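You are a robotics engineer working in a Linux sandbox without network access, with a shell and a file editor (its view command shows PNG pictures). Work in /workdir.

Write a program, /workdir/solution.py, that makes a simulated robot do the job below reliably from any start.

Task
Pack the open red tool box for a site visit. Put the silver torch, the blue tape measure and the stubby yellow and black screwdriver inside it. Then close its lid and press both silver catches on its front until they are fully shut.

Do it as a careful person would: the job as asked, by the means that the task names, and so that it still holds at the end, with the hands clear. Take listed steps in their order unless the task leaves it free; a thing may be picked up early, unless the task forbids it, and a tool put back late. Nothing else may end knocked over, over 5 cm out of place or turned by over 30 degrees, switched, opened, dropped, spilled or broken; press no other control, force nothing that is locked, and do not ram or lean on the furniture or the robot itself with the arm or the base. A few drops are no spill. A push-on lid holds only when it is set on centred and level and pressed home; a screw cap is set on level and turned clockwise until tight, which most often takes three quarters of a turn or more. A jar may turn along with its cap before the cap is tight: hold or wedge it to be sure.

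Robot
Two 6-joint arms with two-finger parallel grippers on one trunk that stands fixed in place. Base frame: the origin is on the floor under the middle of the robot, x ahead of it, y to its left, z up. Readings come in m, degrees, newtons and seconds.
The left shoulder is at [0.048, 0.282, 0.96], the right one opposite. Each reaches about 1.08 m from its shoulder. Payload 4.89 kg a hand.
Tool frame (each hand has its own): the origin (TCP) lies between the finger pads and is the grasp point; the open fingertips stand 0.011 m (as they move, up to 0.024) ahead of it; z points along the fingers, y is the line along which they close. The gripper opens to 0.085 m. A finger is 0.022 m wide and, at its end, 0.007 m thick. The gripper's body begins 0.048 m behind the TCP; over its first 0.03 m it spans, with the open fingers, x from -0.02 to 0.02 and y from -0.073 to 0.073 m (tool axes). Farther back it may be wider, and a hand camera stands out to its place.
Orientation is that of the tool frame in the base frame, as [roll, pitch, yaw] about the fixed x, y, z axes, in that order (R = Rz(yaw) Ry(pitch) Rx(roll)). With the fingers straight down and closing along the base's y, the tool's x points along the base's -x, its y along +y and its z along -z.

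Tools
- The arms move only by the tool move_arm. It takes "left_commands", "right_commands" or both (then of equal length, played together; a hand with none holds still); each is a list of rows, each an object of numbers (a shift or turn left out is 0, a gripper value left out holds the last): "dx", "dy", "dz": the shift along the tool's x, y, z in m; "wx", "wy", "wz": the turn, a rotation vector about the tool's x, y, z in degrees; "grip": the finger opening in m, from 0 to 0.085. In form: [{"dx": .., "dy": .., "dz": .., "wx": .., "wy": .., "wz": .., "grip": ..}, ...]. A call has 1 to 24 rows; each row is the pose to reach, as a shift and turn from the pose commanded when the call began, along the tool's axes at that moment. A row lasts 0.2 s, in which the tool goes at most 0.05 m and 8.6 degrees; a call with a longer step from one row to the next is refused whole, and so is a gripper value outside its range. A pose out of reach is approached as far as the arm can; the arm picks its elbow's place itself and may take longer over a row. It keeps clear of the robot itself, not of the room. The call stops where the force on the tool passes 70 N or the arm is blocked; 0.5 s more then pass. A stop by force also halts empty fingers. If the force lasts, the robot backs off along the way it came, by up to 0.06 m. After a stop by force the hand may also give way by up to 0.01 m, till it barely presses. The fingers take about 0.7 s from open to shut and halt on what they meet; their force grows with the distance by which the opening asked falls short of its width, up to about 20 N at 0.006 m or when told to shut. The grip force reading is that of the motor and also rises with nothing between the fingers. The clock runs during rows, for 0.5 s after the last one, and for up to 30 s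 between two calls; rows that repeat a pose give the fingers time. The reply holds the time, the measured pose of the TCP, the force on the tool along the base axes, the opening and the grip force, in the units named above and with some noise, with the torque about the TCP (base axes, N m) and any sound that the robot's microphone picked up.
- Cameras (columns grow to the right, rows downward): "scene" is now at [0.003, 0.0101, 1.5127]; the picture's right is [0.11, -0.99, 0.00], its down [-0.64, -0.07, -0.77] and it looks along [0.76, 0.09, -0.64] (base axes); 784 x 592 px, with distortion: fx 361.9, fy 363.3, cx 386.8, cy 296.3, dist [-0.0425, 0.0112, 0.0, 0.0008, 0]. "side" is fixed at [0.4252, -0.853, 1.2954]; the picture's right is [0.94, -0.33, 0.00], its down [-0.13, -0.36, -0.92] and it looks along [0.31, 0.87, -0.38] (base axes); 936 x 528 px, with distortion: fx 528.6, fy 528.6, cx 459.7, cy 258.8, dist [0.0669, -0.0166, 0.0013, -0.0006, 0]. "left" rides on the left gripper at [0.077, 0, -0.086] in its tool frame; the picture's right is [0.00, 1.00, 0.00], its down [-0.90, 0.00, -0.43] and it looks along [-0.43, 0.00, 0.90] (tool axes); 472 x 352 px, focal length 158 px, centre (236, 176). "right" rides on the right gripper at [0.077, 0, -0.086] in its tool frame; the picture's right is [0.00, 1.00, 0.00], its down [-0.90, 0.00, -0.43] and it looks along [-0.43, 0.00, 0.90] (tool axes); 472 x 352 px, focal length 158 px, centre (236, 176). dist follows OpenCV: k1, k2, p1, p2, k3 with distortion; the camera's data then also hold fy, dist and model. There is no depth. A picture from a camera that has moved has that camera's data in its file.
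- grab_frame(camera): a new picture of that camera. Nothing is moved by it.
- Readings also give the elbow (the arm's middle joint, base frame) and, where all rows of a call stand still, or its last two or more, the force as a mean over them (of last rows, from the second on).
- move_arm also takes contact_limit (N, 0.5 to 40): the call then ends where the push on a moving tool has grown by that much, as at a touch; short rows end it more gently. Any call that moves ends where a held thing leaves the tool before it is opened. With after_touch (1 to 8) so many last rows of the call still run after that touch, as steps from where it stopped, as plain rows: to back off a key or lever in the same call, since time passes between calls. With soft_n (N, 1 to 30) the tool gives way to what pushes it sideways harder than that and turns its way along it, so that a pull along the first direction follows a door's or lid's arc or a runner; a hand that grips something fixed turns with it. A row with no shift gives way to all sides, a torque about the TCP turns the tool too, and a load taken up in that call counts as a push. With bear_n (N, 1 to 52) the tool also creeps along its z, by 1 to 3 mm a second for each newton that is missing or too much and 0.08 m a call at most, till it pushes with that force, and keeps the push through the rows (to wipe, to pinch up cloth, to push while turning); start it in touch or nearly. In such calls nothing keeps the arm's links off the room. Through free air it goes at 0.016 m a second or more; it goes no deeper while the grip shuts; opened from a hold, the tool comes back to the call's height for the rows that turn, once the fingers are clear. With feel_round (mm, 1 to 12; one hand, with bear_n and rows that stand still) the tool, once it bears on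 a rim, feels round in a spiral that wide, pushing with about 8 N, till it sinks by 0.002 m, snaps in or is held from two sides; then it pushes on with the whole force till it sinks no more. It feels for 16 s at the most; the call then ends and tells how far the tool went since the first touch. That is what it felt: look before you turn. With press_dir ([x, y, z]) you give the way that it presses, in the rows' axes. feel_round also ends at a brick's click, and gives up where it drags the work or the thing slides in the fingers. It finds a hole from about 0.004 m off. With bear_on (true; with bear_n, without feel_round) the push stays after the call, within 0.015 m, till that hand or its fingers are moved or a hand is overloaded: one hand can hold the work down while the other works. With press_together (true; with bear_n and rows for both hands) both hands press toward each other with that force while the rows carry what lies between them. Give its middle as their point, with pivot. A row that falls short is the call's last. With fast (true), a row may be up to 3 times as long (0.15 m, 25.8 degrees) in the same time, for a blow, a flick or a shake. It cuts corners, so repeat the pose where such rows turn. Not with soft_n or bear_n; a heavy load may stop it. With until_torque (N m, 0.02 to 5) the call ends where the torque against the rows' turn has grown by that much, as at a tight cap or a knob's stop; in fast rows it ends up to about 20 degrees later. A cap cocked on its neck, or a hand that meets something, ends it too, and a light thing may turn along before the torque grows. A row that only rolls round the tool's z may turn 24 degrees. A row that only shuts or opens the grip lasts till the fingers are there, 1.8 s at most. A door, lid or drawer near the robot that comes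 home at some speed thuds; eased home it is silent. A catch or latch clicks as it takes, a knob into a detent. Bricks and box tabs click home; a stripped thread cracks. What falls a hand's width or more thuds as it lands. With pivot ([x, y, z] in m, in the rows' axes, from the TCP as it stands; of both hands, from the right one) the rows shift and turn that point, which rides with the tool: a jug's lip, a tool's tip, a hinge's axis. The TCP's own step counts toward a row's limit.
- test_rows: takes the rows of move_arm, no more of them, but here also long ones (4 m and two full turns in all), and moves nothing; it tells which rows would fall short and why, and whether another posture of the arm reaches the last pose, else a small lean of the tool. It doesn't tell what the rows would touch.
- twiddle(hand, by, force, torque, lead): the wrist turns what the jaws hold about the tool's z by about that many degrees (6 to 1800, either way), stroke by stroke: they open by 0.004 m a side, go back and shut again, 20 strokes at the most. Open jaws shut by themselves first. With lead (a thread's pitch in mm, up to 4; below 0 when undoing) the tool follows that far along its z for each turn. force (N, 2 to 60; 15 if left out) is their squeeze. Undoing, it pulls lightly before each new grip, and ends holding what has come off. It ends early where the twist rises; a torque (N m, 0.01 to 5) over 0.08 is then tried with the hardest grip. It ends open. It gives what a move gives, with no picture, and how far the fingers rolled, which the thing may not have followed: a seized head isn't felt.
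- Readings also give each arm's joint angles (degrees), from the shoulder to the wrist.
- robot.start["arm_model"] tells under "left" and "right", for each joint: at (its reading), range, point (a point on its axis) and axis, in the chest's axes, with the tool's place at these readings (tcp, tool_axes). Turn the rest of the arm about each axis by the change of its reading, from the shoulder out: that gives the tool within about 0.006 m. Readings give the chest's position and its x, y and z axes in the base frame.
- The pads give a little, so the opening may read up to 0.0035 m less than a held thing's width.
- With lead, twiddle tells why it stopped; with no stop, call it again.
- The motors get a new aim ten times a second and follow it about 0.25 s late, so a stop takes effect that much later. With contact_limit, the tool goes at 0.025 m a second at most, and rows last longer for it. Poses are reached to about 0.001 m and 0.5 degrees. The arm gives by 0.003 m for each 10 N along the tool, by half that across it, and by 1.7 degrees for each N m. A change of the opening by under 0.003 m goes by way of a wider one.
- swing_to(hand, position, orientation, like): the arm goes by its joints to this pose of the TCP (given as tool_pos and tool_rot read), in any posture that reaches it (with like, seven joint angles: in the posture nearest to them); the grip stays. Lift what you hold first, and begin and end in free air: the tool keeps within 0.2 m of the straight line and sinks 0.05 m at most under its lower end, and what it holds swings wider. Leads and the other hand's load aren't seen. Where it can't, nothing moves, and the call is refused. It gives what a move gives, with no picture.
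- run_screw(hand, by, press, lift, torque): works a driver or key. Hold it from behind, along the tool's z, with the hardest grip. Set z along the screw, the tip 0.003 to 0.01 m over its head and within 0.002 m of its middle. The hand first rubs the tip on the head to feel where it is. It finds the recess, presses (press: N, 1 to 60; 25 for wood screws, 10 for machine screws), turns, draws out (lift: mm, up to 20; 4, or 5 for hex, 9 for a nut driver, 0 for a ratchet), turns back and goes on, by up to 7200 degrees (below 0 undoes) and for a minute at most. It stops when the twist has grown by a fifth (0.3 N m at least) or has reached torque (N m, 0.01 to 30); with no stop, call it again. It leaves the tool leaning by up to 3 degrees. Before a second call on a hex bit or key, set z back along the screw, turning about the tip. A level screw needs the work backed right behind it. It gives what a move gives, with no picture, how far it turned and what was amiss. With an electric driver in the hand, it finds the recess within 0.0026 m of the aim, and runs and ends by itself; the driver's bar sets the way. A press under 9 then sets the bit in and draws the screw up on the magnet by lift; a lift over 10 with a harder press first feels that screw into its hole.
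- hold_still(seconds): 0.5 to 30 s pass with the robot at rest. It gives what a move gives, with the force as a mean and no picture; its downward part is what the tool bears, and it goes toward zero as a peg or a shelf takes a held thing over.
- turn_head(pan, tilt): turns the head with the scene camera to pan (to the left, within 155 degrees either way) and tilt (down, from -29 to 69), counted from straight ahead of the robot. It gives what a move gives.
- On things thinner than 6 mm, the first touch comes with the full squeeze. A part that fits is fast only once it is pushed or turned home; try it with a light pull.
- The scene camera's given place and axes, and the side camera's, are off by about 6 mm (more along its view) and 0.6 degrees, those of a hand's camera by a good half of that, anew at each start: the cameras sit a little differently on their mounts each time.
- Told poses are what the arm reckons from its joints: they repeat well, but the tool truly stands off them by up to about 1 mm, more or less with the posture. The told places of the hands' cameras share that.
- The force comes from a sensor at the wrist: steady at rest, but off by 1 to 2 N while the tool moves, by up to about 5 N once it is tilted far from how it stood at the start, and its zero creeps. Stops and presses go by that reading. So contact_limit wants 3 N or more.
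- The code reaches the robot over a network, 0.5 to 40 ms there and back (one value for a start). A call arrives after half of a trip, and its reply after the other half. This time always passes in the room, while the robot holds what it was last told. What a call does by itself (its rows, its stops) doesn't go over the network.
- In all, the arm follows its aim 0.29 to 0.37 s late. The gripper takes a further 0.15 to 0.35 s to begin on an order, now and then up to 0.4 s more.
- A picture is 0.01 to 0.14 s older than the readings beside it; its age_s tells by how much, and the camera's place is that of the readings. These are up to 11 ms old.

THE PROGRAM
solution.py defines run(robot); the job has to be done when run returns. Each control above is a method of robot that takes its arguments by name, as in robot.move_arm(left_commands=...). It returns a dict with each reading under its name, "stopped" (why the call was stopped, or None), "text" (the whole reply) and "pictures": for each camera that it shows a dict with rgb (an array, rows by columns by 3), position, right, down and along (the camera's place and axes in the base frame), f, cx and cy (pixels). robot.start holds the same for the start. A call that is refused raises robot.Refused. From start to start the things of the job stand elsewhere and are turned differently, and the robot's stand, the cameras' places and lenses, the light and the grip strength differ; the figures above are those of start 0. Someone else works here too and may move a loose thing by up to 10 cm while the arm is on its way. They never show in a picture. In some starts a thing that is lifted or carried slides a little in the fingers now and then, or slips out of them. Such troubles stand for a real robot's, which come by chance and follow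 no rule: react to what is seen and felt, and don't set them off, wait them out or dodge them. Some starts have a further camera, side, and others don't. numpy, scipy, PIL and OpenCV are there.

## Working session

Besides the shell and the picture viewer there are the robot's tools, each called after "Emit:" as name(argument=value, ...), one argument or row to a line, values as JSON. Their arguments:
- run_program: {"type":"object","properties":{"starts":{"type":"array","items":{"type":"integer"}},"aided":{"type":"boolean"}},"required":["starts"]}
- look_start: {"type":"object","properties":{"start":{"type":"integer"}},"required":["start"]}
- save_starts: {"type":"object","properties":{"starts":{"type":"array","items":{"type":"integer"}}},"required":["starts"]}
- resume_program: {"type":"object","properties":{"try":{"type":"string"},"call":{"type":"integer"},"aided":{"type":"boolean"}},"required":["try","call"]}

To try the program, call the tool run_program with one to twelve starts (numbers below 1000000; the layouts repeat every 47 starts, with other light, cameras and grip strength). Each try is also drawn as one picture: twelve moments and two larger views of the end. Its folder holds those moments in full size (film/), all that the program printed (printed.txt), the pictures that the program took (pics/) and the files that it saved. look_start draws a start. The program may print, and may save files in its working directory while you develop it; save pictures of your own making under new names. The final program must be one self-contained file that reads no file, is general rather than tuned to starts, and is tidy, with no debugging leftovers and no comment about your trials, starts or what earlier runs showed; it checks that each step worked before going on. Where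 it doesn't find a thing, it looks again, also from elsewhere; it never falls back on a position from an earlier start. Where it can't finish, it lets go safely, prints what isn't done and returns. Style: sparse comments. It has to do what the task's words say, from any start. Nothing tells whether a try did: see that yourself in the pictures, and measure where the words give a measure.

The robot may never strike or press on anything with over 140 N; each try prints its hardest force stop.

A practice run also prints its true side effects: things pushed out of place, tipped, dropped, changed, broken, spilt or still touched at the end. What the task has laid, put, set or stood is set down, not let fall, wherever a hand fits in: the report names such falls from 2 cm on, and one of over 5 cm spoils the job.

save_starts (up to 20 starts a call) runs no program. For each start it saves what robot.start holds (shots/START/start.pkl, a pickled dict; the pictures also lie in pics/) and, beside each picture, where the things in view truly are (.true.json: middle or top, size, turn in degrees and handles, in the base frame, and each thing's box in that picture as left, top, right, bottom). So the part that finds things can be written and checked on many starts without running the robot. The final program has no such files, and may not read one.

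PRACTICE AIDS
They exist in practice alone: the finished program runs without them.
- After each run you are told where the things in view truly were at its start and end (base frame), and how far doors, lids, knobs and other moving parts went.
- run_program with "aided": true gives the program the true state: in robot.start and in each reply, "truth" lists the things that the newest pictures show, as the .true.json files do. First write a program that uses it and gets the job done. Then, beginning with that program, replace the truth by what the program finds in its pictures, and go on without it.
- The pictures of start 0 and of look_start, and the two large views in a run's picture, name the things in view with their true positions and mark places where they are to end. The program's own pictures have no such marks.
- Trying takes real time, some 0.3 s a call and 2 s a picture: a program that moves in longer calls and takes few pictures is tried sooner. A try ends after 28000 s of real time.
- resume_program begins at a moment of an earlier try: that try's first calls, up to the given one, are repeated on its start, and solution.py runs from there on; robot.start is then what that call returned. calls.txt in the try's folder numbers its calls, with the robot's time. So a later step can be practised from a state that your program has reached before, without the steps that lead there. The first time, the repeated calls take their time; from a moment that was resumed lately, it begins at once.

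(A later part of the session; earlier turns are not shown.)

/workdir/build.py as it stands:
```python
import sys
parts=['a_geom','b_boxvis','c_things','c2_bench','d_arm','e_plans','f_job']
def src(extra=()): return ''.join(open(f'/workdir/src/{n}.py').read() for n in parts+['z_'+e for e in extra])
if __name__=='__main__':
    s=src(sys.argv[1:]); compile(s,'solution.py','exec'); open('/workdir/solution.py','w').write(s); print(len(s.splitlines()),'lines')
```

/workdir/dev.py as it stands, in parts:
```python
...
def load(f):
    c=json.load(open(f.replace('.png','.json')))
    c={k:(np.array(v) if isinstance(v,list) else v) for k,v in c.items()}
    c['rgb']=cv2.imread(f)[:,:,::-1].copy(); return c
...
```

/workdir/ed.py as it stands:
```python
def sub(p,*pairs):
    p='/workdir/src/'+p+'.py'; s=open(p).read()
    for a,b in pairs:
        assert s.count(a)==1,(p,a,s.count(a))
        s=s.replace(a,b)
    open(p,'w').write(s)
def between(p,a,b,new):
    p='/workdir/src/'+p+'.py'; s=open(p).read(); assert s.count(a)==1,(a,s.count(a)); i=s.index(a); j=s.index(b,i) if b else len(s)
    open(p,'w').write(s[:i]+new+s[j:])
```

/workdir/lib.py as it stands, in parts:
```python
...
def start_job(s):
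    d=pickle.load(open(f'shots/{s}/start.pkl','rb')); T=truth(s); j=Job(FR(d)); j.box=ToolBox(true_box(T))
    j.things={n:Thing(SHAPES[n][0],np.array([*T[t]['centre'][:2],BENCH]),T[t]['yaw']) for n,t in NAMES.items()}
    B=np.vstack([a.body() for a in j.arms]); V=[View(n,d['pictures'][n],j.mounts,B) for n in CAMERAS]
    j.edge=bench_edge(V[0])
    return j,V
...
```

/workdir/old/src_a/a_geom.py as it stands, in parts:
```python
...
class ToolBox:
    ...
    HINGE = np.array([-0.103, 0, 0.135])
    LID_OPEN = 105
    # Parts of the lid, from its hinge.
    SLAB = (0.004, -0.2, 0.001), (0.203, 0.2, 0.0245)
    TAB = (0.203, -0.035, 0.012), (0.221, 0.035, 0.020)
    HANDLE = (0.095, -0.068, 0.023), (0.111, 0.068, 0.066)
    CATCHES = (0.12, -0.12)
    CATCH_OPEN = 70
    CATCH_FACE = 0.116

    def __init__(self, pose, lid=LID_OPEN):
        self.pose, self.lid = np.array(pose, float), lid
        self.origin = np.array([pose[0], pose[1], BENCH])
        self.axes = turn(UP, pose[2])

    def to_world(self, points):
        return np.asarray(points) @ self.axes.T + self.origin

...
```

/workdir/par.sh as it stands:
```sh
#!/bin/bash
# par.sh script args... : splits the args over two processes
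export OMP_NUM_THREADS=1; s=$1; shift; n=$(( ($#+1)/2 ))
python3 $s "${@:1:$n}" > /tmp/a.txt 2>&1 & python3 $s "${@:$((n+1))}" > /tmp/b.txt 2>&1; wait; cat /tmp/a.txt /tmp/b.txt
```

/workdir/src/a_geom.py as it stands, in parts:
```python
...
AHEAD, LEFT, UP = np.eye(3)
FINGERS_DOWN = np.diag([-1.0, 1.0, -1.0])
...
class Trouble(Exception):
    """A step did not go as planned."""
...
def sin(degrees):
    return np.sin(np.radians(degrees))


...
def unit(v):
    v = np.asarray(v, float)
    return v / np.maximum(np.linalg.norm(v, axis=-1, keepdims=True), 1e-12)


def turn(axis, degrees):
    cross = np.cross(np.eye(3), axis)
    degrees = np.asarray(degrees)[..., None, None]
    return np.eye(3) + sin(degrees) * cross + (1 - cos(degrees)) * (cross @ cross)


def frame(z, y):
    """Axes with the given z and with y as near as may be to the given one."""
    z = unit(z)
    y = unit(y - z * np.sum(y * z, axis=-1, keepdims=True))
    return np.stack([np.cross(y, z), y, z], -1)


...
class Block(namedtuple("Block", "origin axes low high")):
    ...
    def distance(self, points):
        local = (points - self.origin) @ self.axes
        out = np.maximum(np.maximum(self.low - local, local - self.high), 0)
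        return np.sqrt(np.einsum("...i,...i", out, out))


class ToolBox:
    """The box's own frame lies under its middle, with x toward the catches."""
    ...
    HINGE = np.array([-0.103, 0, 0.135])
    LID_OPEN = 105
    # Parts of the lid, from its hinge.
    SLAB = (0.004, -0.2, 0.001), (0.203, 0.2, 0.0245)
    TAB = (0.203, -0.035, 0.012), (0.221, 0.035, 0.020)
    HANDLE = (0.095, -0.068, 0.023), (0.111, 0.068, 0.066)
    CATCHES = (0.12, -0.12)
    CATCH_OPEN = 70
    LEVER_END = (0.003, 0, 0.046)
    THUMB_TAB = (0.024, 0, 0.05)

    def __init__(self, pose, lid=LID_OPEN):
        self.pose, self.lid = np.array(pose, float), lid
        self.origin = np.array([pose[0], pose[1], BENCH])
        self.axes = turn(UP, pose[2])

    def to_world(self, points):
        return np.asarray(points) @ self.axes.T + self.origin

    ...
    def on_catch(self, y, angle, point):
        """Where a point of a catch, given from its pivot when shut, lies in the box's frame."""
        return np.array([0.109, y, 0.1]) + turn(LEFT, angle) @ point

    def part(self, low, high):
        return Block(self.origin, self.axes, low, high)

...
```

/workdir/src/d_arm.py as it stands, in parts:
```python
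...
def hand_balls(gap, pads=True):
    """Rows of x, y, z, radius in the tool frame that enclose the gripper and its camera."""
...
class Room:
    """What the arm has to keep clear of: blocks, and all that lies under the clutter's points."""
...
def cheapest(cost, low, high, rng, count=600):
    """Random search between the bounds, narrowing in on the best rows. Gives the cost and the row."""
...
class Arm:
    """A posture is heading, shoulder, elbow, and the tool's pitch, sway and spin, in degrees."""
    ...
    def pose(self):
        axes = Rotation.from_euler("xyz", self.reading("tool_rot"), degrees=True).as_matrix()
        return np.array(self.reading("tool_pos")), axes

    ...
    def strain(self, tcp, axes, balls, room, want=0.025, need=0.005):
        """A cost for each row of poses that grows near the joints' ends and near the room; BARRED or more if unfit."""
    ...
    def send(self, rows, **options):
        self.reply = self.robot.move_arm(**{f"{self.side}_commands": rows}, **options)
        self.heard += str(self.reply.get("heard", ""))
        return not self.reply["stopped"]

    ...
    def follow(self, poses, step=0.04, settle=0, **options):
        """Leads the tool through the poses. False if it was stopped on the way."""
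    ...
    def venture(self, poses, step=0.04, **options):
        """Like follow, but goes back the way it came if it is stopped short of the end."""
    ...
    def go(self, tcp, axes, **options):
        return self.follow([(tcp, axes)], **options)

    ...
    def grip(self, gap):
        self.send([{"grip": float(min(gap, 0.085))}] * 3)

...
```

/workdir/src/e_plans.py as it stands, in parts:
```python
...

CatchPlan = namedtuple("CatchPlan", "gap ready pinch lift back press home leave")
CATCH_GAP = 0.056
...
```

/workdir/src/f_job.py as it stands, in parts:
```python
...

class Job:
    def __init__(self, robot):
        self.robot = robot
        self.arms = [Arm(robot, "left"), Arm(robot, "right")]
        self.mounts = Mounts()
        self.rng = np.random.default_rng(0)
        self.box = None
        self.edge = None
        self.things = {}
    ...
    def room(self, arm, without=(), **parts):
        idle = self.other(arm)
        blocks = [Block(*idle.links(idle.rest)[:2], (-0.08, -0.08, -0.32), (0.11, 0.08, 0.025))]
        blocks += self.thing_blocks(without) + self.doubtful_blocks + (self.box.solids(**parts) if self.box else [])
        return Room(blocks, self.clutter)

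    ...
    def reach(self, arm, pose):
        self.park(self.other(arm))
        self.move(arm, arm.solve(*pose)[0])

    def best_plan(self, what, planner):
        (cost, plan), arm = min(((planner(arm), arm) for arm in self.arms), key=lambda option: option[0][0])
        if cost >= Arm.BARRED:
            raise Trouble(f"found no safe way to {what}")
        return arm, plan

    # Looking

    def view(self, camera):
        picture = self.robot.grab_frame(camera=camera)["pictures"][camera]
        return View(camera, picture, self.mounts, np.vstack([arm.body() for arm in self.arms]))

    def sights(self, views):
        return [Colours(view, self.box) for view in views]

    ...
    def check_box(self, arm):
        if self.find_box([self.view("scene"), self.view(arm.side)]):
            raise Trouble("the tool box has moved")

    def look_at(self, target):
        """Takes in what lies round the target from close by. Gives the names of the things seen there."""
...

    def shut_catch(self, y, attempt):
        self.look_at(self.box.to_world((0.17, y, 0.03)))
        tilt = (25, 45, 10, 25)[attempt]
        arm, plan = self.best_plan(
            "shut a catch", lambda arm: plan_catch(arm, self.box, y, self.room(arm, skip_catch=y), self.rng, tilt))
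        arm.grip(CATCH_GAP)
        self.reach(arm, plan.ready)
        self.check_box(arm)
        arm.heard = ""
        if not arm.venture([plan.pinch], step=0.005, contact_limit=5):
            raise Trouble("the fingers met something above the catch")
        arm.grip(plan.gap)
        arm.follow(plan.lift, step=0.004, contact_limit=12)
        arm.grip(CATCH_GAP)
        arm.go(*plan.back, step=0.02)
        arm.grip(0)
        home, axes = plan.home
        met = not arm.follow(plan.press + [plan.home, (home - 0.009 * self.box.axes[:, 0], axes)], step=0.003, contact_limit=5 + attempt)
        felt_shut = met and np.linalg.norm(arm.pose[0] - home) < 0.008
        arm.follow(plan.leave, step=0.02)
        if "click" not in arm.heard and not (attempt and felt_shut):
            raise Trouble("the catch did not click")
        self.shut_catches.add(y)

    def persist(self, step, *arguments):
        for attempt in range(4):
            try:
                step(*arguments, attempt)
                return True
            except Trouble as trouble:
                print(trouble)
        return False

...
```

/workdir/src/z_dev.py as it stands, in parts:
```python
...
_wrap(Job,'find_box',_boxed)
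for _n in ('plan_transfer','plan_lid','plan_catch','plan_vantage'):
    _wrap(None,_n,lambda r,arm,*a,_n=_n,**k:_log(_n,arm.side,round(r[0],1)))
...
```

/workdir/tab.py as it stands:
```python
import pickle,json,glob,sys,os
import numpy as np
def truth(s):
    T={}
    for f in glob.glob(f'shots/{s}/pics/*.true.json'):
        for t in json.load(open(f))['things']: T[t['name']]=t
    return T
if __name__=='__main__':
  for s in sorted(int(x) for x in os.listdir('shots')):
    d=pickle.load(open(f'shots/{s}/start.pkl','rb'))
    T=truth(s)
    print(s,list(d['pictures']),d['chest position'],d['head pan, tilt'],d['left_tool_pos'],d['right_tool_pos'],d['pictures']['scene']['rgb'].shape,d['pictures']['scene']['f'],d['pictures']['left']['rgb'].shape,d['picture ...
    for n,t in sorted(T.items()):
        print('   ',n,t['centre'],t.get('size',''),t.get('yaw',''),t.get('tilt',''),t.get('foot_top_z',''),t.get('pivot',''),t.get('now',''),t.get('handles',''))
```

```bash
cd /workdir && grep -e ' box ' runs/014_start29/log.txt; echo; grep -e ' box ' -e == -e TROUB runs/009_start29/log.txt | cut -c1-150; ls runs/014_start29/pics | grep png | tr '\n' ' '
```

```text
481 box ['s', 'l', 'r'] [820.1 110.4 -78.5] 0 err [ 0.5 -2.7  0. ] moved False pic 6
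493 box ['r', 'r', 'r', 's'] [827.2 110.4 -78.4] 0 err [ 7.6 -2.8  0.1] moved True pic 10
505 box ['s', 'r'] [826.9 111.1 -78.3] 0 err [ 7.2 -2.   0.2] moved False pic 12
533 box ['r', 'r', 'r', 's'] [816.5  88.  -69. ] 0 err [ 0.  -2.8  0.1] moved True pic 16
542 box ['s', 'r'] [820.7  89.4 -68.7] 0 err [ 4.2 -1.4  0.4] moved False pic 18

7 box ['s', 'l', 'r'] [821.5 111.6 281.5] 105 err [ 1.3 -1.3  0. ] moved True pic 3
10 == seek torch
20 box ['r', 'r', 'r', 's'] [824.9 111.4 281.5] 105 err [ 4.7 -1.5  0.1] moved False pic 7
46 box ['s', 'r'] [826.3 114.7 281.5] 105 err [6.1 1.7 0.1] moved False pic 10
57 == seek tape measure
66 box ['r', 'r', 'r', 's'] [824.5 114.  281.5] 105 err [4.4 1.  0.1] moved False pic 15
92 box ['s', 'r'] [818.1 115.1 281.5] 105 err [-2.1  2.2  0. ] moved True pic 18
92 TROUBLE the tool box has moved
105 == seek tape measure
113 box ['r', 'r', 'r', 's'] [820.5 115.4 281.6] 105 err [0.3 2.4 0.2] moved False pic 22
136 box ['s', 'r'] [818.  115.2 281.5] 105 err [-2.2  2.3  0.1] moved False pic 25
145 == seek screwdriver
155 box ['l', 'l', 'l', 's'] [819.3 115.  281.5] 105 err [-0.8  2.1  0. ] moved False pic 30
189 TROUBLE the grip missed the screwdriver
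189 == seek screwdriver
196 box ['l', 'l', 'l', 's'] [819.9 114.6 281.4] 105 err [-0.3  1.6 -0. ] moved False pic 38
206 box ['l', 'l', 'l', 's'] [820.2 114.3 281.4] 105 err [ 0.   1.4 -0.1] moved False pic 42
248 box ['s', 'l'] [822.3 114.8 281.5] 105 err [2.2 1.9 0. ] moved False pic 48
256 == seek screwdriver
269 box ['r', 'r', 'r', 's'] [820.9 114.5 281.4] 105 err [ 0.8  1.6 -0. ] moved False pic 53
305 box ['s', 'r'] [819.2 113.3 281.6] 105 err [-0.9  0.4  0.2] moved False pic 59
327 box ['l', 'l', 'l', 's'] [820.  113.9 281.5] 105 err [-0.1  1.   0.1] moved False pic 64
331 == close_lid 0
339 box ['s', 'l'] [820.6 113.7 281.3] 105 err [ 0.4  0.8 -0.1] moved False pic 66
359 == shut_catch 0.12 0
368 box ['r', 'r', 'r', 's'] [819.5 115.3 281.3] 0 err [-0.2  2.1 -0.1] moved False pic 73
382 box ['s', 'r'] [819.3 116.  281.6] 0 err [-0.3  2.8  0.1] moved False pic 75
397 TROUBLE the catch did not click
397 == shut_catch 0.12 1
407 box ['r', 'r', 'r', 's'] [817.9 103.2 286.9] 0 err [-0.9  1.8 -0.1] moved True pic 79
423 box ['s', 'r'] [817.6 103.6 286.9] 0 err [-1.3  2.3 -0. ] moved False pic 81
435 TROUBLE the catch did not click
435 == shut_catch 0.12 2
444 box ['r', 'r', 'r', 's'] [816.1  95.5 290.7] 0 err [-0.1  2.9  0. ] moved True pic 85
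447 TROUBLE found no safe way to shut a catch
447 == shut_catch 0.12 3
455 box ['r', 'r', 'r', 's'] [815.8  95.7 290.7] 0 err [-0.4  3.2  0. ] moved False pic 89
461 TROUBLE found no safe way to shut a catch
461 == shut_catch -0.12 0
470 box ['r', 'r', 'r', 's'] [815.6  95.3 290.7] 0 err [-0.6  2.7  0. ] moved False pic 93
478 box ['s', 'r'] [816.3  94.6 290.6] 0 err [ 0.1  2.1 -0.1] moved False pic 95
491 TROUBLE the catch did not click
491 == shut_catch -0.12 1
498 box ['r', 'r', 'r', 's'] [815.6  95.3 290.7] 0 err [-0.6  2.7  0.1] moved False pic 99
508 box ['s', 'r'] [815.8  95.4 290.8] 0 err [-0.4  2.9  0.1] moved False pic 101
206_scene.png 207_left.png 208_right.png 209_scene.png 210_left.png 211_right.png 214_right.png 216_right.png 218_right.png 219_scene.png 222_scene.png 223_right.png 235_right.png 237_right.png 239_right.png 240_scene.png 243_scene.png 244_right.png 
```

View /workdir/runs/014_start29/film.png

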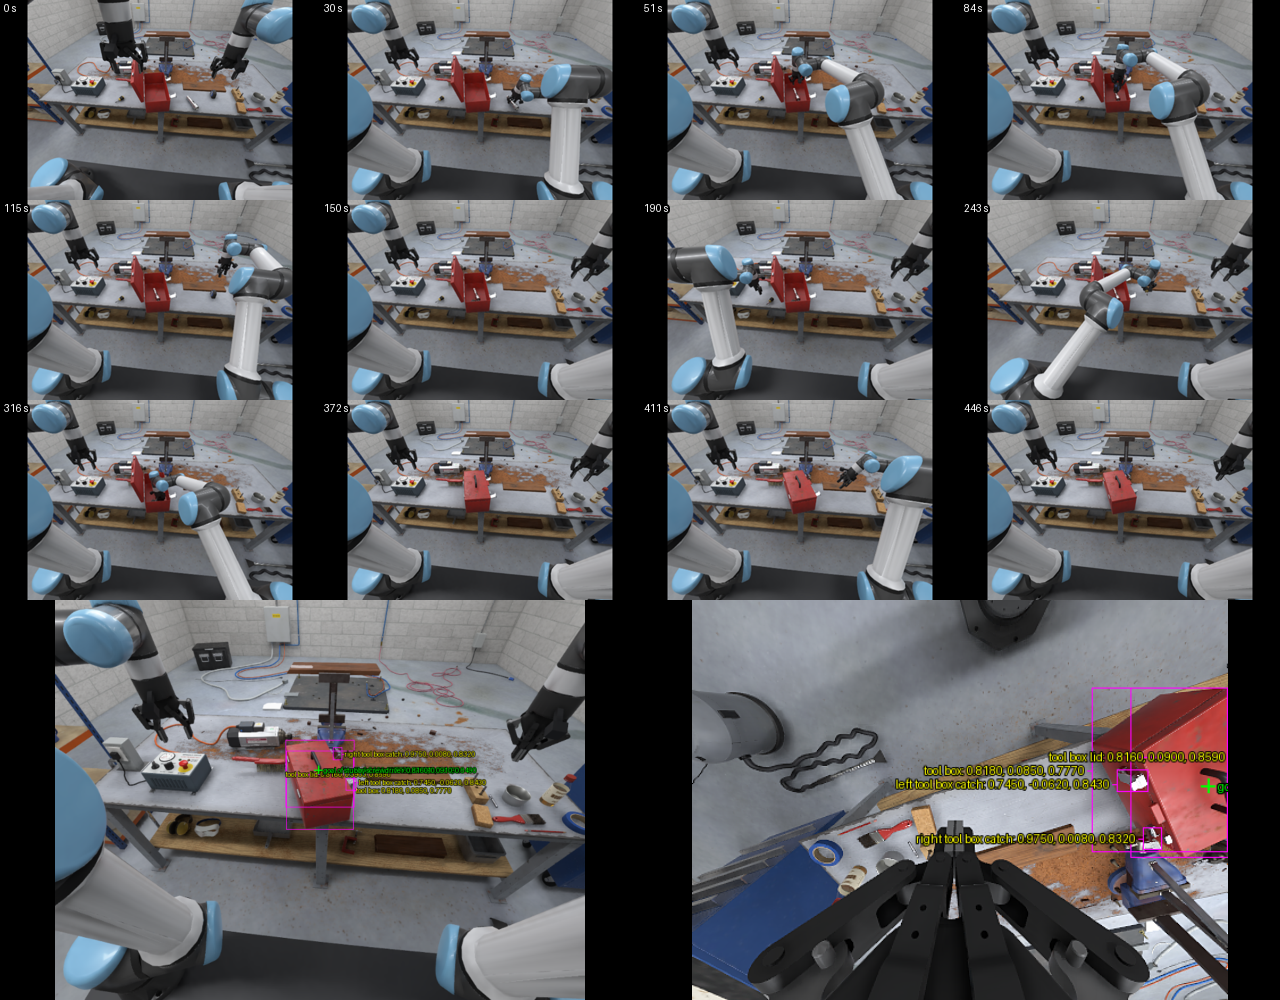

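```bash
cd /workdir && export OMP_NUM_THREADS=1; mkdir -p old/src_b && cp src/*.py old/src_b/ && python3 - <<'E'
from ed import sub, between
between('e_plans','CatchPlan = namedtuple',None,'''PinchPlan = namedtuple("PinchPlan", "gap ready arc")
PINCH_OPEN = 0.064
RAISED = 32


def plan_pinch(arm, box, catch, room, rng):
    """The fingers pinch the hanging lever from above and turn it up; the hand turns along as far as it can."""
    angles = np.linspace(box.CATCH_OPEN, RAISED, 6)

    def path(rows, flip):
        tilt, roll, lag = rows.T[..., None]
        upward = (turn(LEFT, tilt + (1 - lag) * (angles - angles[0])) @ turn(AHEAD, roll))[..., 2]
        arc = box.on_catch(catch, angles, box.LEVER_END) + (0.011 - 0.016 * np.abs(sin(roll)))[..., None] * upward
        points = np.concatenate([arc[:, :1] + 0.07 * upward[:, :1], arc], 1)
        return box.to_world(points), box.axes @ frame(-upward[:, [0, *range(len(angles))]], flip * LEFT)

    def cost(rows, flip):
        return (arm.strain(*path(rows, flip), hand_balls(PINCH_OPEN), room, 0.012, 0)
                + (((rows - (10, 0, 0)) / (35, 7, 0.7)) ** 2).sum(1))

    value, row, flip = min(((*cheapest(lambda rows: cost(rows, flip), (-25, -22, 0), (55, 22, 1), rng, 120), flip)
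                            for flip in (1, -1)), key=lambda found: found[0])
    poses = list(zip(*(part[0] for part in path(row[None], flip))))
    return value, PinchPlan(0.0315 + 0.016 * abs(sin(row[1])), poses[0], poses[1:])


PressPlan = namedtuple("PressPlan", "ready lift home leave")


def plan_press(arm, box, catch, room, rng, angle, best_side):
    """The shut fingers slope in under the thumb tab, lift it from that angle along its arc, then press the lever home."""
    angles, clutter = np.linspace(angle + 12, 25, 6), Room([], room.clutter + 0.02 * UP)
    finger = np.array([(x, y, z) for z in np.linspace(-0.012, 0.024, 19) for x in (-0.011, 0.011)
                       for y in np.multiply((-1, 1), 0.014 if z < 0.017 else 0.007)])

    def path(rows, face):
        tilt, side = rows.T
        sloped = turn(UP, side) @ turn(LEFT, tilt) @ FINGERS_DOWN
        axes = sloped @ turn(UP, face)
        touch = sloped @ (0.013 if face % 180 else 0.011, 0, 0.007) - 0.014 * sin(side)[:, None] * LEFT
        lift = box.on_catch(catch, angles, box.THUMB_TAB) - touch[:, None]
        x, y, _ = np.moveaxis(lift[:, -1:] + finger @ np.swapaxes(axes, 1, 2), -1, 0)
        foremost = np.where(np.abs(y - catch) < 0.017, x, 1).min(1)
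        home = lift[:, -1] - (foremost - box.CATCH_FACE)[:, None] * AHEAD
        beside = lift[:, 0] - 0.035 * unit(axes[..., 2] * (1, 1, 0)) + 0.008 * AHEAD
        ready, leave = beside + 0.06 * UP, home + 0.02 * AHEAD - 0.012 * axes[..., 2]
        points = np.concatenate([np.stack([ready, beside], 1), lift, np.stack([home, leave, leave - 0.06 * axes[..., 2]], 1)], 1)
        return box.to_world(points), (box.axes @ axes)[:, None]

    def cost(rows, face):
        tcp, axes = path(rows, face)
        clear = clutter.distance(tcp[:, :, None] + finger[-4:] @ np.swapaxes(axes, -1, -2)).min((1, 2))
        clear = np.minimum(clear, clutter.distance(tcp).min(1) - 0.013)
        return (arm.strain(tcp, axes, hand_balls(0, pads=False), room, 0.015, 0.002)
                + (np.maximum(0.015 - clear, 0) / 0.004) ** 2
                + (((rows - (52, best_side)) / (12, 55)) ** 2).sum(1) + 0.5 * (face % 180 > 0))

    value, row, face = min(((*cheapest(lambda rows: cost(rows, face), (35, -115), (68, 115), rng, 120), face)
                            for face in (0, 90, 180, 270)), key=lambda found: found[0])
    tcp, axes = path(row[None], face)
    poses = [(p, axes[0, 0]) for p in tcp[0]]
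    return value, PressPlan(poses[0], poses[1:-3], poses[-3], poses[-2:])


''')
sub('a_geom',("    LEVER_END = ","    CATCH_FACE = 0.116\n    LEVER_END = "))
between('f_job','    def shut_catch(','    def persist(','''    def raise_catch(self, arm, plan):
        arm.grip(PINCH_OPEN)
        self.reach(arm, plan.ready)
        self.check_box(arm)
        if not arm.venture(plan.arc[:1], step=0.005, contact_limit=5):
            raise Trouble("the fingers met something above the catch")
        # Shutting slowly with a yielding wrist centres the hand on the lever.
        arm.send([{"grip": float(gap)} for gap in np.linspace(PINCH_OPEN, plan.gap, 8)[1:].repeat(2)], soft_n=2)
        shift = (arm.pose[0] - plan.arc[0][0]) @ self.box.axes[:, 1] * self.box.axes[:, 1]
        arm.follow([(tcp + shift, axes) for tcp, axes in plan.arc[1:]], step=0.004, contact_limit=12)
        arm.grip(PINCH_OPEN)
        arm.go(*plan.ready, step=0.02)

    def press_catch(self, arm, plan, depth):
        arm.grip(0)
        self.reach(arm, plan.ready)
        self.check_box(arm)
        if arm.venture(plan.lift, step=0.005, contact_limit=5):
            arm.go(plan.home[0] - depth * self.box.axes[:, 0], plan.home[1], step=0.001, contact_limit=4)
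            arm.follow(plan.leave, step=0.02)

    def shut_catch(self, y, attempt):
        """Where the fingers have no room under the lever, it is first raised from above."""
        self.look_at(self.box.to_world((0.17, y, 0.03)))

        def choose(planner, *arguments):
            return self.choice(lambda arm: planner(arm, self.box, y, self.room(arm, skip_catch=y), self.rng, *arguments))
        side, handicap = ((0, 0), (0, 30), (50, 0), (-50, 0))[attempt]
        press = choose(plan_press, ToolBox.CATCH_OPEN, side)
        pinch, higher = choose(plan_pinch), choose(plan_press, RAISED + 6, side)
        raise_first = pinch.cost + higher.cost + 2 < min(press.cost + handicap, Arm.BARRED)
        if press.cost >= Arm.BARRED and not raise_first:
            raise Trouble("found no safe way to shut a catch")
        for arm in self.arms:
            arm.heard = ""
        if raise_first:
            self.raise_catch(pinch.arm, pinch.plan)
            press = higher
        self.press_catch(press.arm, press.plan, 0.003 + 0.002 * attempt)
        if not any("click" in arm.heard for arm in self.arms):
            raise Trouble("the catch did not click")
        self.shut_catches.add(y)

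''')
between('f_job','    def best_plan(','    # Looking','''    def choice(self, planner):
        return min((Choice(*planner(arm), arm) for arm in self.arms), key=lambda choice: choice.cost)

    def best_plan(self, what, planner):
        cost, plan, arm = self.choice(planner)
        if cost >= Arm.BARRED:
            raise Trouble(f"found no safe way to {what}")
        return arm, plan

''')
sub('f_job',("class Job:",'Choice = namedtuple("Choice", "cost plan arm")\n\n\nclass Job:'))
sub('z_dev',("'plan_catch'","'plan_pinch','plan_press'"))
E
python3 build.py dev catch; cat lib.py
cat > tcatch2.py <<'E'
from lib import *
import pickle
for r in sys.argv[1:]:
    s=int(r.split('start')[1])%47
    M=pickle.load(open(f'runs/{r}/meta.pkl','rb'))
    j,V=start_job(s); j.things={}
    ms=[m for m in M if 'check_box' in m['who'] and 'shut_catch' in m['who'] and m['cam']=='scene']
    for m,y in ((ms[0],0.12),(ms[-1],-0.12)):
        j.box=ToolBox(*m['box']); j.clutter=m['clutter'].astype(float); o=f'{r} {y}:'
        for pl,args in ((plan_press,(70,0)),(plan_pinch,()),(plan_press,(38,0))):
            c,p,a=j.choice(lambda a:pl(a,j.box,y,j.room(a,skip_catch=y),j.rng,*args))
            z=-p.ready[1][:,2]@j.box.axes; o+=f'  {a.side[0]}{c:.1f}(out {np.degrees(np.arcsin(z[0])):.0f}, side {np.degrees(np.arcsin(z[1])):.0f})'
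        print(o)
E
./par.sh tcatch2.py 008_start0 008_start2 008_start7 008_start13 008_start15 008_start31 009_start7 009_start10 013_start24 014_start29
```

```text
1503 lines
import sys,os,time,pickle,json,glob,build
from tab import truth
from mont import mont
from dev import load
exec(build.src())
np.set_printoptions(precision=2,suppress=True,linewidth=220)
def true_box(T):
    a=np.array(T['left tool box catch']['pivot']);b=np.array(T['right tool box catch']['pivot']);h=np.array(T['tool box lid']['pivot'])
    f=(a+b)/2-h; l=b-a; yaw=np.degrees(np.angle(complex(*f[:2])+complex(*l[:2])*-1j))
    c=(a+b)/2*0.103/0.212+h*0.109/0.212
    return np.array([c[0],c[1],yaw])
class FR:
    def __init__(s,d): s.start=d
NAMES={'torch':'torch','tape measure':'tape measure','screwdriver':'stubby screwdriver'}
def start_job(s):
    d=pickle.load(open(f'shots/{s}/start.pkl','rb')); T=truth(s); j=Job(FR(d)); j.box=ToolBox(true_box(T))
    j.things={n:Thing(SHAPES[n][0],np.array([*T[t]['centre'][:2],BENCH]),T[t]['yaw']) for n,t in NAMES.items()}
    B=np.vstack([a.body() for a in j.arms]); V=[View(n,d['pictures'][n],j.mounts,B) for n in CAMERAS]
    j.edge=bench_edge(V[0])
    return j,V
def run_data(run):
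    f=[x for x in sorted(glob.glob(f'/workdir/runs/{run}/pics/*.png')) if '/000_' not in x]
    M=pickle.load(open(f'/workdir/runs/{run}/meta.pkl','rb'))
    assert len(f)==len(M),(len(f),len(M))
    for m,x in zip(M,f): m['file']=x
    return M
def mview(m,mounts=None):
    if mounts is None: mounts=Mounts(); mounts.error=m['mounts']
    return View(m['cam'],load(m['file']),mounts,m['balls'])
def triples(M):
    I=[i for i,m in enumerate(M) if 'close_views' in m['who']]
    return [I[k:k+3] for k in range(0,len(I)-2,3)]
008_start0 0.12:  l0.0(out 52, side 0)  r0.0(out 15, side -0)  l0.0(out 52, side 0)
008_start0 -0.12:  r0.0(out 52, side -0)  l0.0(out 15, side -0)  r0.0(out 52, side 0)
008_start2 0.12:  l0.0(out 52, side 0)  r0.0(out 15, side -0)  l0.0(out 52, side 0)
008_start2 -0.12:  r0.0(out 52, side 0)  l0.0(out 16, side 0)  r0.0(out 52, side -0)
008_start7 0.12:  l120.4(out -6, side -34)  l0.5(out -0, side 0)  l6.7(out 1, side 43)
008_start7 -0.12:  r2.6(out 9, side -52)  r1.5(out -11, side -1)  r2.6(out 8, side -51)
008_start13 0.12:  r0.0(out 52, side -0)  r0.5(out 27, side -2)  r0.0(out 52, side -0)
008_start13 -0.12:  r0.0(out 52, side -0)  l0.0(out 15, side -0)  r0.0(out 52, side -0)
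008_start15 0.12:  l13.9(out 3, side 40)  l0.1(out 11, side 0)  l3.7(out 3, side 49)
008_start15 -0.12:  r2.2(out 14, side -48)  l0.3(out 4, side 1)  r2.2(out 14, side -49)
008_start31 0.12:  l0.0(out 52, side 0)  l0.0(out 15, side -0)  l0.0(out 52, side -0)
008_start31 -0.12:  l0.0(out 52, side 0)  l3.2(out 34, side 1)  l0.0(out 52, side 0)
009_start7 0.12:  l120.4(out -6, side -35)  l0.5(out -0, side 0)  l7.2(out -0, side 39)
009_start7 -0.12:  r2.7(out 7, side -53)  l1.4(out -10, side -0)  r2.8(out 7, side -52)
009_start10 0.12:  l2.5(out 10, side 50)  l0.2(out 8, side 1)  l1.9(out 19, side 45)
009_start10 -0.12:  r3.6(out 4, side -52)  r0.7(out -2, side -0)  r3.6(out 3, side -53)
013_start24 0.12:  l40.6(out 6, side 36)  l0.5(out -0, side 0)  l5.5(out 2, side 53)
013_start24 -0.12:  r3.9(out 3, side -56)  r1.7(out -14, side -0)  r4.0(out 2, side -53)
014_start29 0.12:  r0.2(out 47, side -18)  l9.0(out -23, side -13)  r0.2(out 48, side -18)
014_start29 -0.12:  r0.0(out 52, side 0)  r0.0(out 16, side -0)  r0.0(out 52, side -0)
```

Emit:
resume_program(
  try="009_start24",
  call=89,
  aided=true,
)

```text
start 24: the program ran to its end; ended at 286 s after 50 calls; force stops 0; side effects: none; picture: runs/015_start24/film.png
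truly, at the start (base frame, m): torch middle [0.774, -0.189, 0.732], turned -175.0 degrees; tool box middle [0.774, 0.103, 0.777], turned 90.0 degrees; tape measure middle [0.672, -0.289, 0.743], turned -171.0 degrees; stubby screwdriver middle [0.651, 0.447, 0.726], turned 13.0 degrees; tool box lid middle [0.623, 0.102, 0.942], turned to 105.0 degrees (shut 0.0, open 105.0); left tool box catch middle [0.91, -0.017, 0.812], turned to 70.0 degrees (shut 0.0, open 70.0); right tool box catch middle [0.91, 0.223, 0.812], turned to 70.0 degrees (shut 0.0, open 70.0)
truly, at the end (base frame, m): tool box middle [0.774, 0.103, 0.777], turned 90.0 degrees; tool box lid middle [0.768, 0.103, 0.859], turned to -0.0 degrees (shut 0.0, open 105.0); left tool box catch middle [0.886, -0.017, 0.843], turned to 0.0 degrees (shut 0.0, open 70.0); right tool box catch middle [0.885, 0.223, 0.843], turned to 0.0 degrees (shut 0.0, open 70.0)
truly, parts that move: tool box lid turns from 0 (shut) to 105 (open) degrees: 105 at the start, -0 to 105 on the way, -0 at the end; left tool box catch turns from 0 (shut) to 70 (open) degrees: 70 at the start, -0 to 70 on the way, 0 at the end; right tool box catch turns from 0 (shut) to 70 (open) degrees: 70 at the start, -0 to 70 on the way, 0 at the end; spindle collet turns from 0 (shut) to 360 (open) degrees: 0 at the start, 0 to 0 on the way, 0 at the end; emergency stop button slides from 0 (shut) to 8 (open) mm: 0 at the start, 0 to 0 on the way, 0 at the end; speed dial turns from 0 (shut) to 260 (open) degrees: 0 at the start, 0 to 0 on the way, 0 at the end; vice handle turns from 0 (shut) to -360 (open) degrees: -0.7 at the start, -0.7 to -0.7 on the way, -0.7 at the end; sliding vice jaw slides from -78 (shut) to 32 (open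) mm: 0 at the start, 0 to 0 on the way, 0 at the end
Not done: pack the torch, pack the tape measure, pack the screwdriver
```

Emit:
resume_program(
  try="009_start29",
  call=172,
  aided=true,
)

```text
start 29: the program ran to its end; ended at 434 s after 37 calls; force stops 0; side effects: none; picture: runs/016_start29/film.png
truly, at the start (base frame, m): torch middle [0.753, -0.224, 0.732], turned -155.0 degrees; tool box middle [0.821, 0.106, 0.777], turned 11.0 degrees; tape measure middle [0.871, -0.435, 0.743], turned 3.0 degrees; stubby screwdriver middle [0.727, 0.443, 0.726], turned 141.0 degrees; tool box lid middle [0.791, 0.254, 0.942], turned to 105.0 degrees (shut 0.0, open 105.0); left tool box catch middle [0.731, -0.051, 0.812], turned to 70.0 degrees (shut 0.0, open 70.0); right tool box catch middle [0.966, -0.003, 0.812], turned to 70.0 degrees (shut 0.0, open 70.0)
truly, at the end (base frame, m): tool box middle [0.821, 0.106, 0.777], turned 11.0 degrees; tool box lid middle [0.82, 0.112, 0.859], turned to -0.0 degrees (shut 0.0, open 105.0); left tool box catch middle [0.73, -0.051, 0.812], turned to 70.0 degrees (shut 0.0, open 70.0); right tool box catch middle [0.961, 0.021, 0.843], turned to 0.0 degrees (shut 0.0, open 70.0)
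truly, parts that move: tool box lid turns from 0 (shut) to 105 (open) degrees: 105 at the start, -0 to 105 on the way, -0 at the end; left tool box catch turns from 0 (shut) to 70 (open) degrees: 70 at the start, 70 to 70 on the way, 70 at the end; right tool box catch turns from 0 (shut) to 70 (open) degrees: 70 at the start, -0 to 70 on the way, 0 at the end; vice handle turns from 0 (shut) to -360 (open) degrees: -0.7 at the start, -0.7 to -0.7 on the way, -0.7 at the end; sliding vice jaw slides from -78 (shut) to 32 (open) mm: 0 at the start, 0 to 0 on the way, 0 at the end; spindle collet turns from 0 (shut) to 360 (open) degrees: 0 at the start, 0 to 0 on the way, 0 at the end
the tool box has moved
Not done: pack the torch, pack the tape measure, pack the screwdriver, shut catch 2
```

```bash
cd /workdir && grep -v -e route -e plan_v -e look runs/015_start24/log.txt | cut -c1-170 | sed -n 8,36p
```

```text
22 seen set() clutter 3049
22 plan_press left 123.3
23 plan_press right 148.2
23 plan_pinch left 0.6
23 plan_pinch right 132.8
24 plan_press left 5.4
25 plan_press right 128.1
33   mv l 3  0.064 t 201 [945. 383. 949.] gap 63.8 0.0 F [-0.2, 1.2, -0.9] [-0.0, 70.0, 70.0]  
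36   mv l 13   t 204 [918. 222. 904.] gap 63.8 0.0 F [0.1, 0.2, -0.5] [-0.0, 70.0, 70.0]  
39 box ['s', 'l'] [767.7 102.2  -0.1] 0 err [ 0.7 -0.8 -0.1] moved False pic 12
42   mv l 15 5  t 208 [920. 223. 834.] gap 63.8 0.2 F [-0.2, 0.0, -0.3] [-0.0, 70.0, 70.0]  
46   mv l 14  0.05936457632503265 t 212 [920. 223. 834.] gap 33.8 8.5 F [0.6, 0.1, -0.6] [-0.0, 70.0, 69.9]  
50   mv l 10 12  t 215 [898. 223. 859.] gap 33.8 8.4 F [2.9, -0.9, -0.7] [-0.0, 70.0, 28.5]  
52   mv l 3  0.064 t 216 [897. 223. 858.] gap 63.8 0.2 F [0.1, 0.9, -1.0] [-0.0, 70.0, 28.5]  
54   mv l 3   t 218 [919. 222. 904.] gap 63.8 0.1 F [0.2, -0.2, -0.6] [-0.0, 70.0, 28.5]  
56   mv l 3  0.0 t 220 [919. 222. 904.] gap 0.0 23.4 F [0.1, 0.1, -0.9] [-0.0, 70.0, 28.5]  
61   mv l 24   t 226 [941. 285. 877.] gap 0.0 23.3 F [0.2, 1.3, 0.0] [-0.0, 70.0, 28.5]  
62   mv l 1   t 226 [941. 285. 877.] gap 0.0 23.6 F [0.0, 1.1, -0.4] [-0.0, 70.0, 28.5]  
64 box ['s', 'l'] [766.1 100.9   0.1] 0 err [-0.9 -2.1  0.1] moved False pic 14
69   mv l 24 5  t 232 [922. 250. 836.] gap 0.0 24.0 F [0.0, 1.4, -0.8] [-0.0, 70.0, 27.9]  
71   mv l 1 5  t 233 [919. 251. 840.] gap 0.0 23.2 F [0.4, 1.1, -1.2] [-0.0, 70.0, 23.3]  
77   mv l 24 4  t 238 [900. 250. 840.] gap 0.0 23.9 F [0.8, 1.3, -0.7] [-0.0, 70.0, -0.0] click stopped in row 23 (left hand): the force on the tool changed by as much as
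79   mv l 5   t 240 [920. 305. 885.] gap 0.0 23.9 F [0.1, 1.0, -0.5] [-0.0, 70.0, 0.0]  
79 == shut_catch -0.12 0
84   mv l 11   t 243 [906. 160. 920.] gap 0.0 23.2 F [-0.1, 1.0, -0.8] [-0.0, 70.0, 0.0]  
87   mv l 3  0.085 t 245 [906. 160. 920.] gap 85.1 0.0 F [0.2, 1.3, -0.8] [-0.0, 70.0, 0.0]  
89   mv l 3   t 247 [894. 116. 953.] gap 85.1 0.1 F [-0.1, 1.3, -1.0] [-0.0, 70.0, 0.0]  
91   mv l 3   t 248 [952. 139. 941.] gap 85.1 0.0 F [-0.7, 0.6, -0.7] [-0.0, 70.0, 0.0]  
93 box ['l', 'l', 'l', 's'] [766.3 102.5   0.2] 0 err [-0.7 -0.5  0.2] moved False pic 18
```

```bash
cd /workdir && grep ' box ' runs/016_start29/log.txt; cat src/b_boxvis.py
```

```text
15 box ['s', 'l', 'r'] [820.2 110.6 -78.5] 0 err [ 0.6 -2.6  0.1] moved False pic 6
27 box ['r', 'r', 'r', 's'] [827.9 110.4 -78.4] 0 err [ 8.2 -2.8  0.1] moved True pic 10
44 box ['s', 'r'] [829.9 111.4 -78.4] 0 err [10.3 -1.8  0.2] moved False pic 12
80 box ['r', 'r', 'r', 's'] [820.7 108.8 -78.4] 0 err [ 1.1 -4.4  0.2] moved True pic 16
97 box ['s', 'r'] [824.5 116.  -78.4] 0 err [4.9 2.8 0.2] moved True pic 18
97 TROUBLE the tool box has moved
# ---------------------------------------------------------------- cameras and the box in their pictures

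CAMERAS = ("scene", "left", "right")
ROUND = 1.05 * unit(grid(*[(-1, 0, 1)] * 3))


class Mounts:
    """How each camera sits off its told place (m) and axes (degrees), as learnt from the box's outline."""

    def __init__(self):
        self.slot = {name: slice(6 * i, 6 * i + 6) for i, name in enumerate(CAMERAS)}
        spread = [[0.005, 0.005, 0.01] + [0.6] * 3 if name == "scene" else [0.002] * 3 + [0.25] * 3 for name in CAMERAS]
        self.error = np.zeros(6 * len(CAMERAS))
        self.trust = np.diag(np.ravel(spread) ** -2)
        self.drift = np.diag(np.ravel(spread) / 30) ** 2


class View:
    def __init__(self, name, picture, mounts, robot_balls=()):
        self.name, self.picture, self.mounts = name, picture, mounts
        self.rgb = np.asarray(picture["rgb"], np.float32)
        self.told_axes = np.column_stack([picture[k] for k in ("right", "down", "along")])
        self.size = np.array(self.rgb.shape[1::-1])
        self.focal = np.array([picture["f"], picture.get("fy", picture["f"])])
        self.centre = np.array([picture["cx"], picture["cy"]]) - 0.5
        r, g, b = cv2.split(cv2.GaussianBlur(self.rgb, (0, 0), 0.7))
        self.redness = r - g - np.maximum(g - b, 0)
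        self.red = (self.redness > 0.22 * (r + g + 20)).astype(np.float32)
        self.open = 1 - self.cover(ball[:3] + ball[3] * ROUND for ball in robot_balls)
        self.not_red = (1 - self.red) * self.open * (np.maximum(r, np.maximum(g, b)) > 50)

    def place(self, error=None):
        e = (self.mounts.error if error is None else error)[self.mounts.slot[self.name]]
        tilt = Rotation.from_rotvec(e[3:], degrees=True).as_matrix()
        return self.picture["position"] + self.told_axes @ e[:3], self.told_axes @ tilt

    def project(self, points, error=None):
        """Pixels of the points; those far out of view land far outside the picture."""
        eye, axes = self.place(error)
        local = (points - eye) @ axes
        xy = local[..., :2] / np.maximum(local[..., 2:], 1e-3)
        if self.picture.get("dist") is not None:
            k1, k2, p1, p2, k3 = self.picture["dist"]
            x, y = np.moveaxis(np.clip(xy, -1.6, 1.6), -1, 0)
            r = np.minimum(x * x + y * y, 2.5)
            skew = np.stack([2 * p1 * x * y + p2 * (r + 2 * x * x), p1 * (r + 2 * y * y) + 2 * p2 * x * y], -1)
            xy = xy * (1 + r * (k1 + r * (k2 + r * k3)))[..., None] + skew
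        return np.clip(self.centre + self.focal * xy, -2e4, 2e4)

    def cover(self, bodies):
        """A mask of the convex bodies, each given by its corners, that lie before the camera."""
        eye, axes = self.place()
        mask = np.zeros(self.rgb.shape[:2], np.uint8)
        for corners in bodies:
            corners = corners[(corners - eye) @ axes[:, 2] > 0.015]
            if len(corners) > 2:
                cv2.fillConvexPoly(mask, cv2.convexHull((self.project(corners) * 16).astype(np.int32)), 1, shift=4)
        return mask.astype(np.float32)

    def on_level(self, pixels, z):
        """Where the pixels' rays meet the height z, leaving lens distortion aside."""
        eye, axes = self.place()
        rays = (pixels - self.centre) / self.focal @ axes[:, :2].T + axes[:, 2]
        return eye + rays * ((z - eye[2]) / np.minimum(rays[..., 2], -1e-3))[..., None]


def sample(image, pixels, outside=0.0):
    """The image's values at a 2-D array of pixels."""
    return cv2.remap(image, np.asarray(pixels, np.float32), None, cv2.INTER_LINEAR, borderValue=(outside,) * 3)


def red_match(views, shrink=3):
    """Gives a function that tells how well a box covers the red in the pictures, 1 at best."""
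    votes = [cv2.resize(v.red - v.not_red, None, fx=1 / shrink, fy=1 / shrink, interpolation=cv2.INTER_AREA)
             for v in views]
    reds = [max(np.maximum(vote, 0).sum(), 100) for vote in votes]

    def match(box):
        corners = np.array([part.corners() for part in box.red_parts()])
        total = 0
        for view, vote, red in zip(views, votes, reds):
            cover = np.zeros(vote.shape, np.uint8)
            for pixels in (view.project(corners) + 0.5) / shrink - 0.5:
                cv2.fillConvexPoly(cover, cv2.convexHull((pixels * 16).astype(np.int32)), 1, shift=4)
            total += vote[cover > 0].sum() / red
        return total / len(views)
    return match


def climb(score, start, steps, rounds):
    """Pattern search for the highest score, with steps halved each round."""
    best, value = np.array(start, float), score(start)
    for scale in 0.5 ** np.arange(rounds):
        moves = np.vstack([np.diag(steps), -np.diag(steps)]) * scale
        for _ in range(20):
            before = value
            for move in moves:
                trial = score(best + move)
                if trial > value:
                    best, value = best + move, trial
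            if value == before:
                break
    return value, best


def search_box(views, lid, facing):
    """How well the box matches at best, and where, tried at every heading on each picture's largest red patch.

    A shut box looks alike from front and back, so it is taken to face about the given way.
    """
    match = red_match(views)
    starts = []
    for view in views:
        count, _, stats, middles = cv2.connectedComponentsWithStats(view.red.astype(np.uint8))
        if count > 1:
            starts.append(view.on_level(middles[1 + np.argmax(stats[1:, cv2.CC_STAT_AREA])], BENCH + ToolBox.RIM)[:2])
    if not starts:
        return 0, None

    def score(pose):
        return match(ToolBox(pose, lid))
    yaws = range(0, 360, 30) if lid else facing + np.arange(-60, 61, 30)
    rough = [climb(score, max(((*xy, yaw) for xy in starts), key=score), (0.03, 0.03, 8), 1) for yaw in yaws]
    rough.sort(key=lambda found: -found[0])
    value, pose = max((climb(score, p, (0.012, 0.012, 4), 3) for _, p in rough[:3]), key=lambda found: found[0])
    return value, ToolBox(pose, lid)


def outline(box, eye):
    """Points on the box's rounded outline as seen from eye, with their outward normals."""
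    points, normals = [], []
    for part in box.red_parts():
        ends = np.array([part.low, part.high])
        local_eye = (eye - part.origin) @ part.axes
        for k, a, b in itertools.product(range(3), (0, 1), (0, 1)):
            across = [(k + 1) % 3, (k + 2) % 3]
            radius = 0.007 if k == 2 else 0.002
            out = np.array([2 * a - 1, 2 * b - 1])
            along = np.arange(ends[0, k] + 0.015, ends[1, k] - 0.012, 0.01)
            p = np.zeros((len(along), 3))
            p[:, k], p[:, across] = along, ends[[a, b], across] - radius * out
            n = unit(np.cross(np.eye(3)[k], p - local_eye))
            n *= np.sign(n[:, across] @ out)[:, None]
            shown = np.all(n[:, across] * out > 0, axis=1)
            points.append((p + radius * n)[shown] @ part.axes.T + part.origin)
            normals.append(n[shown] @ part.axes.T)
    return np.vstack(points), np.vstack(normals)


def red_edges(view, box, reach, error=None):
    """Outline points in the box's frame, the pixels where red ends beside them, and the normals there."""
    points, normals = outline(box, view.place()[0])
    pixels = view.project(points, error)
    across = unit(view.project(points + 0.001 * normals, error) - pixels)
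    offsets = np.arange(-reach - 3, reach + 3.1, 0.5)
    line = pixels[:, None] + offsets[:, None] * across[:, None]
    red, level, not_red = (sample(image, line) for image in (view.red, view.redness, view.not_red))
    fall = np.pad(level[:, :-2] - level[:, 2:], ((0, 0), (1, 1)))
    at = 6 + np.argmax((fall[:, 6:-6] * red[:, :-12] * (1 - red[:, 12:])), axis=1)
    rows = np.arange(len(at))
    near = at[:, None] + np.arange(-3, 4)
    weight = np.maximum(fall[rows[:, None], near], 1e-6)
    shift = (weight * offsets[near]).sum(1) / weight.sum(1) + 0.35
    good = ((red[rows, at - 6] > 0.9) & (not_red[rows, at + 6] > 0.9) & (fall[rows, at] > 6)
            & np.all((line > 1) & (line < view.size - 2), axis=(1, 2)))
    return box.to_local(points[good]), (pixels + shift[:, None] * across)[good], across[good]


def fit_outline(views, box, mounts, reaches):
    """Fits the box's pose and the mounts to edges ever nearer its outline. Gives the misses, the fit and its weight."""
    state = np.concatenate([box.pose, mounts.error])
    prior, trust = state.copy(), np.zeros((len(state), len(state)))
    trust[:3, :3], trust[3:, 3:] = np.diag(np.array([0.01, 0.01, 3.0]) ** -2), mounts.trust
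    for reach in reaches:
        edges = [red_edges(view, ToolBox(state[:3], box.lid), reach, state[3:]) for view in views]

        def misfits(s):
            placed = ToolBox(s[:3])
            return [((view.project(placed.to_world(p), s[3:]) - seen) * n).sum(1) for view, (p, seen, n) in zip(views, edges)]
        miss = np.concatenate(misfits(state))
        slope = np.column_stack([(np.concatenate(misfits(state + d)) - miss) / 1e-5 for d in np.eye(len(state)) * 1e-5])
        step = np.zeros(len(state))
        for tolerance in reach * np.array([0.6, 0.4, 0.3, 0.2, 0.2]):
            weight = 0.3 / (1 + ((miss + slope @ step) / tolerance) ** 2)
            total = slope.T * weight @ slope + trust
            step = np.linalg.solve(total, trust @ (prior - state) - slope.T @ (weight * miss))
        state = state + step
    return np.abs(np.concatenate(misfits(state))), state, total


def fit_box(views, box, mounts):
    """The box as its outline shows it, or None if the pictures don't agree on that. Improves the mounts too."""
    fits = [fit_outline(views, box, mounts, reaches) for reaches in ((7, 4, 3), (20, 12, 7, 4, 3))]
    miss, state, trust = max(fits, key=lambda fit: np.sum(1 / (1 + fit[0] ** 2)))
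    if np.sum(miss < 1.7) < max(40, 0.55 * len(miss)):
        return None
    mounts.error, mounts.trust = state[3:], np.linalg.inv(np.linalg.inv(trust)[3:, 3:] + mounts.drift)
    return ToolBox(state[:3], box.lid)
```

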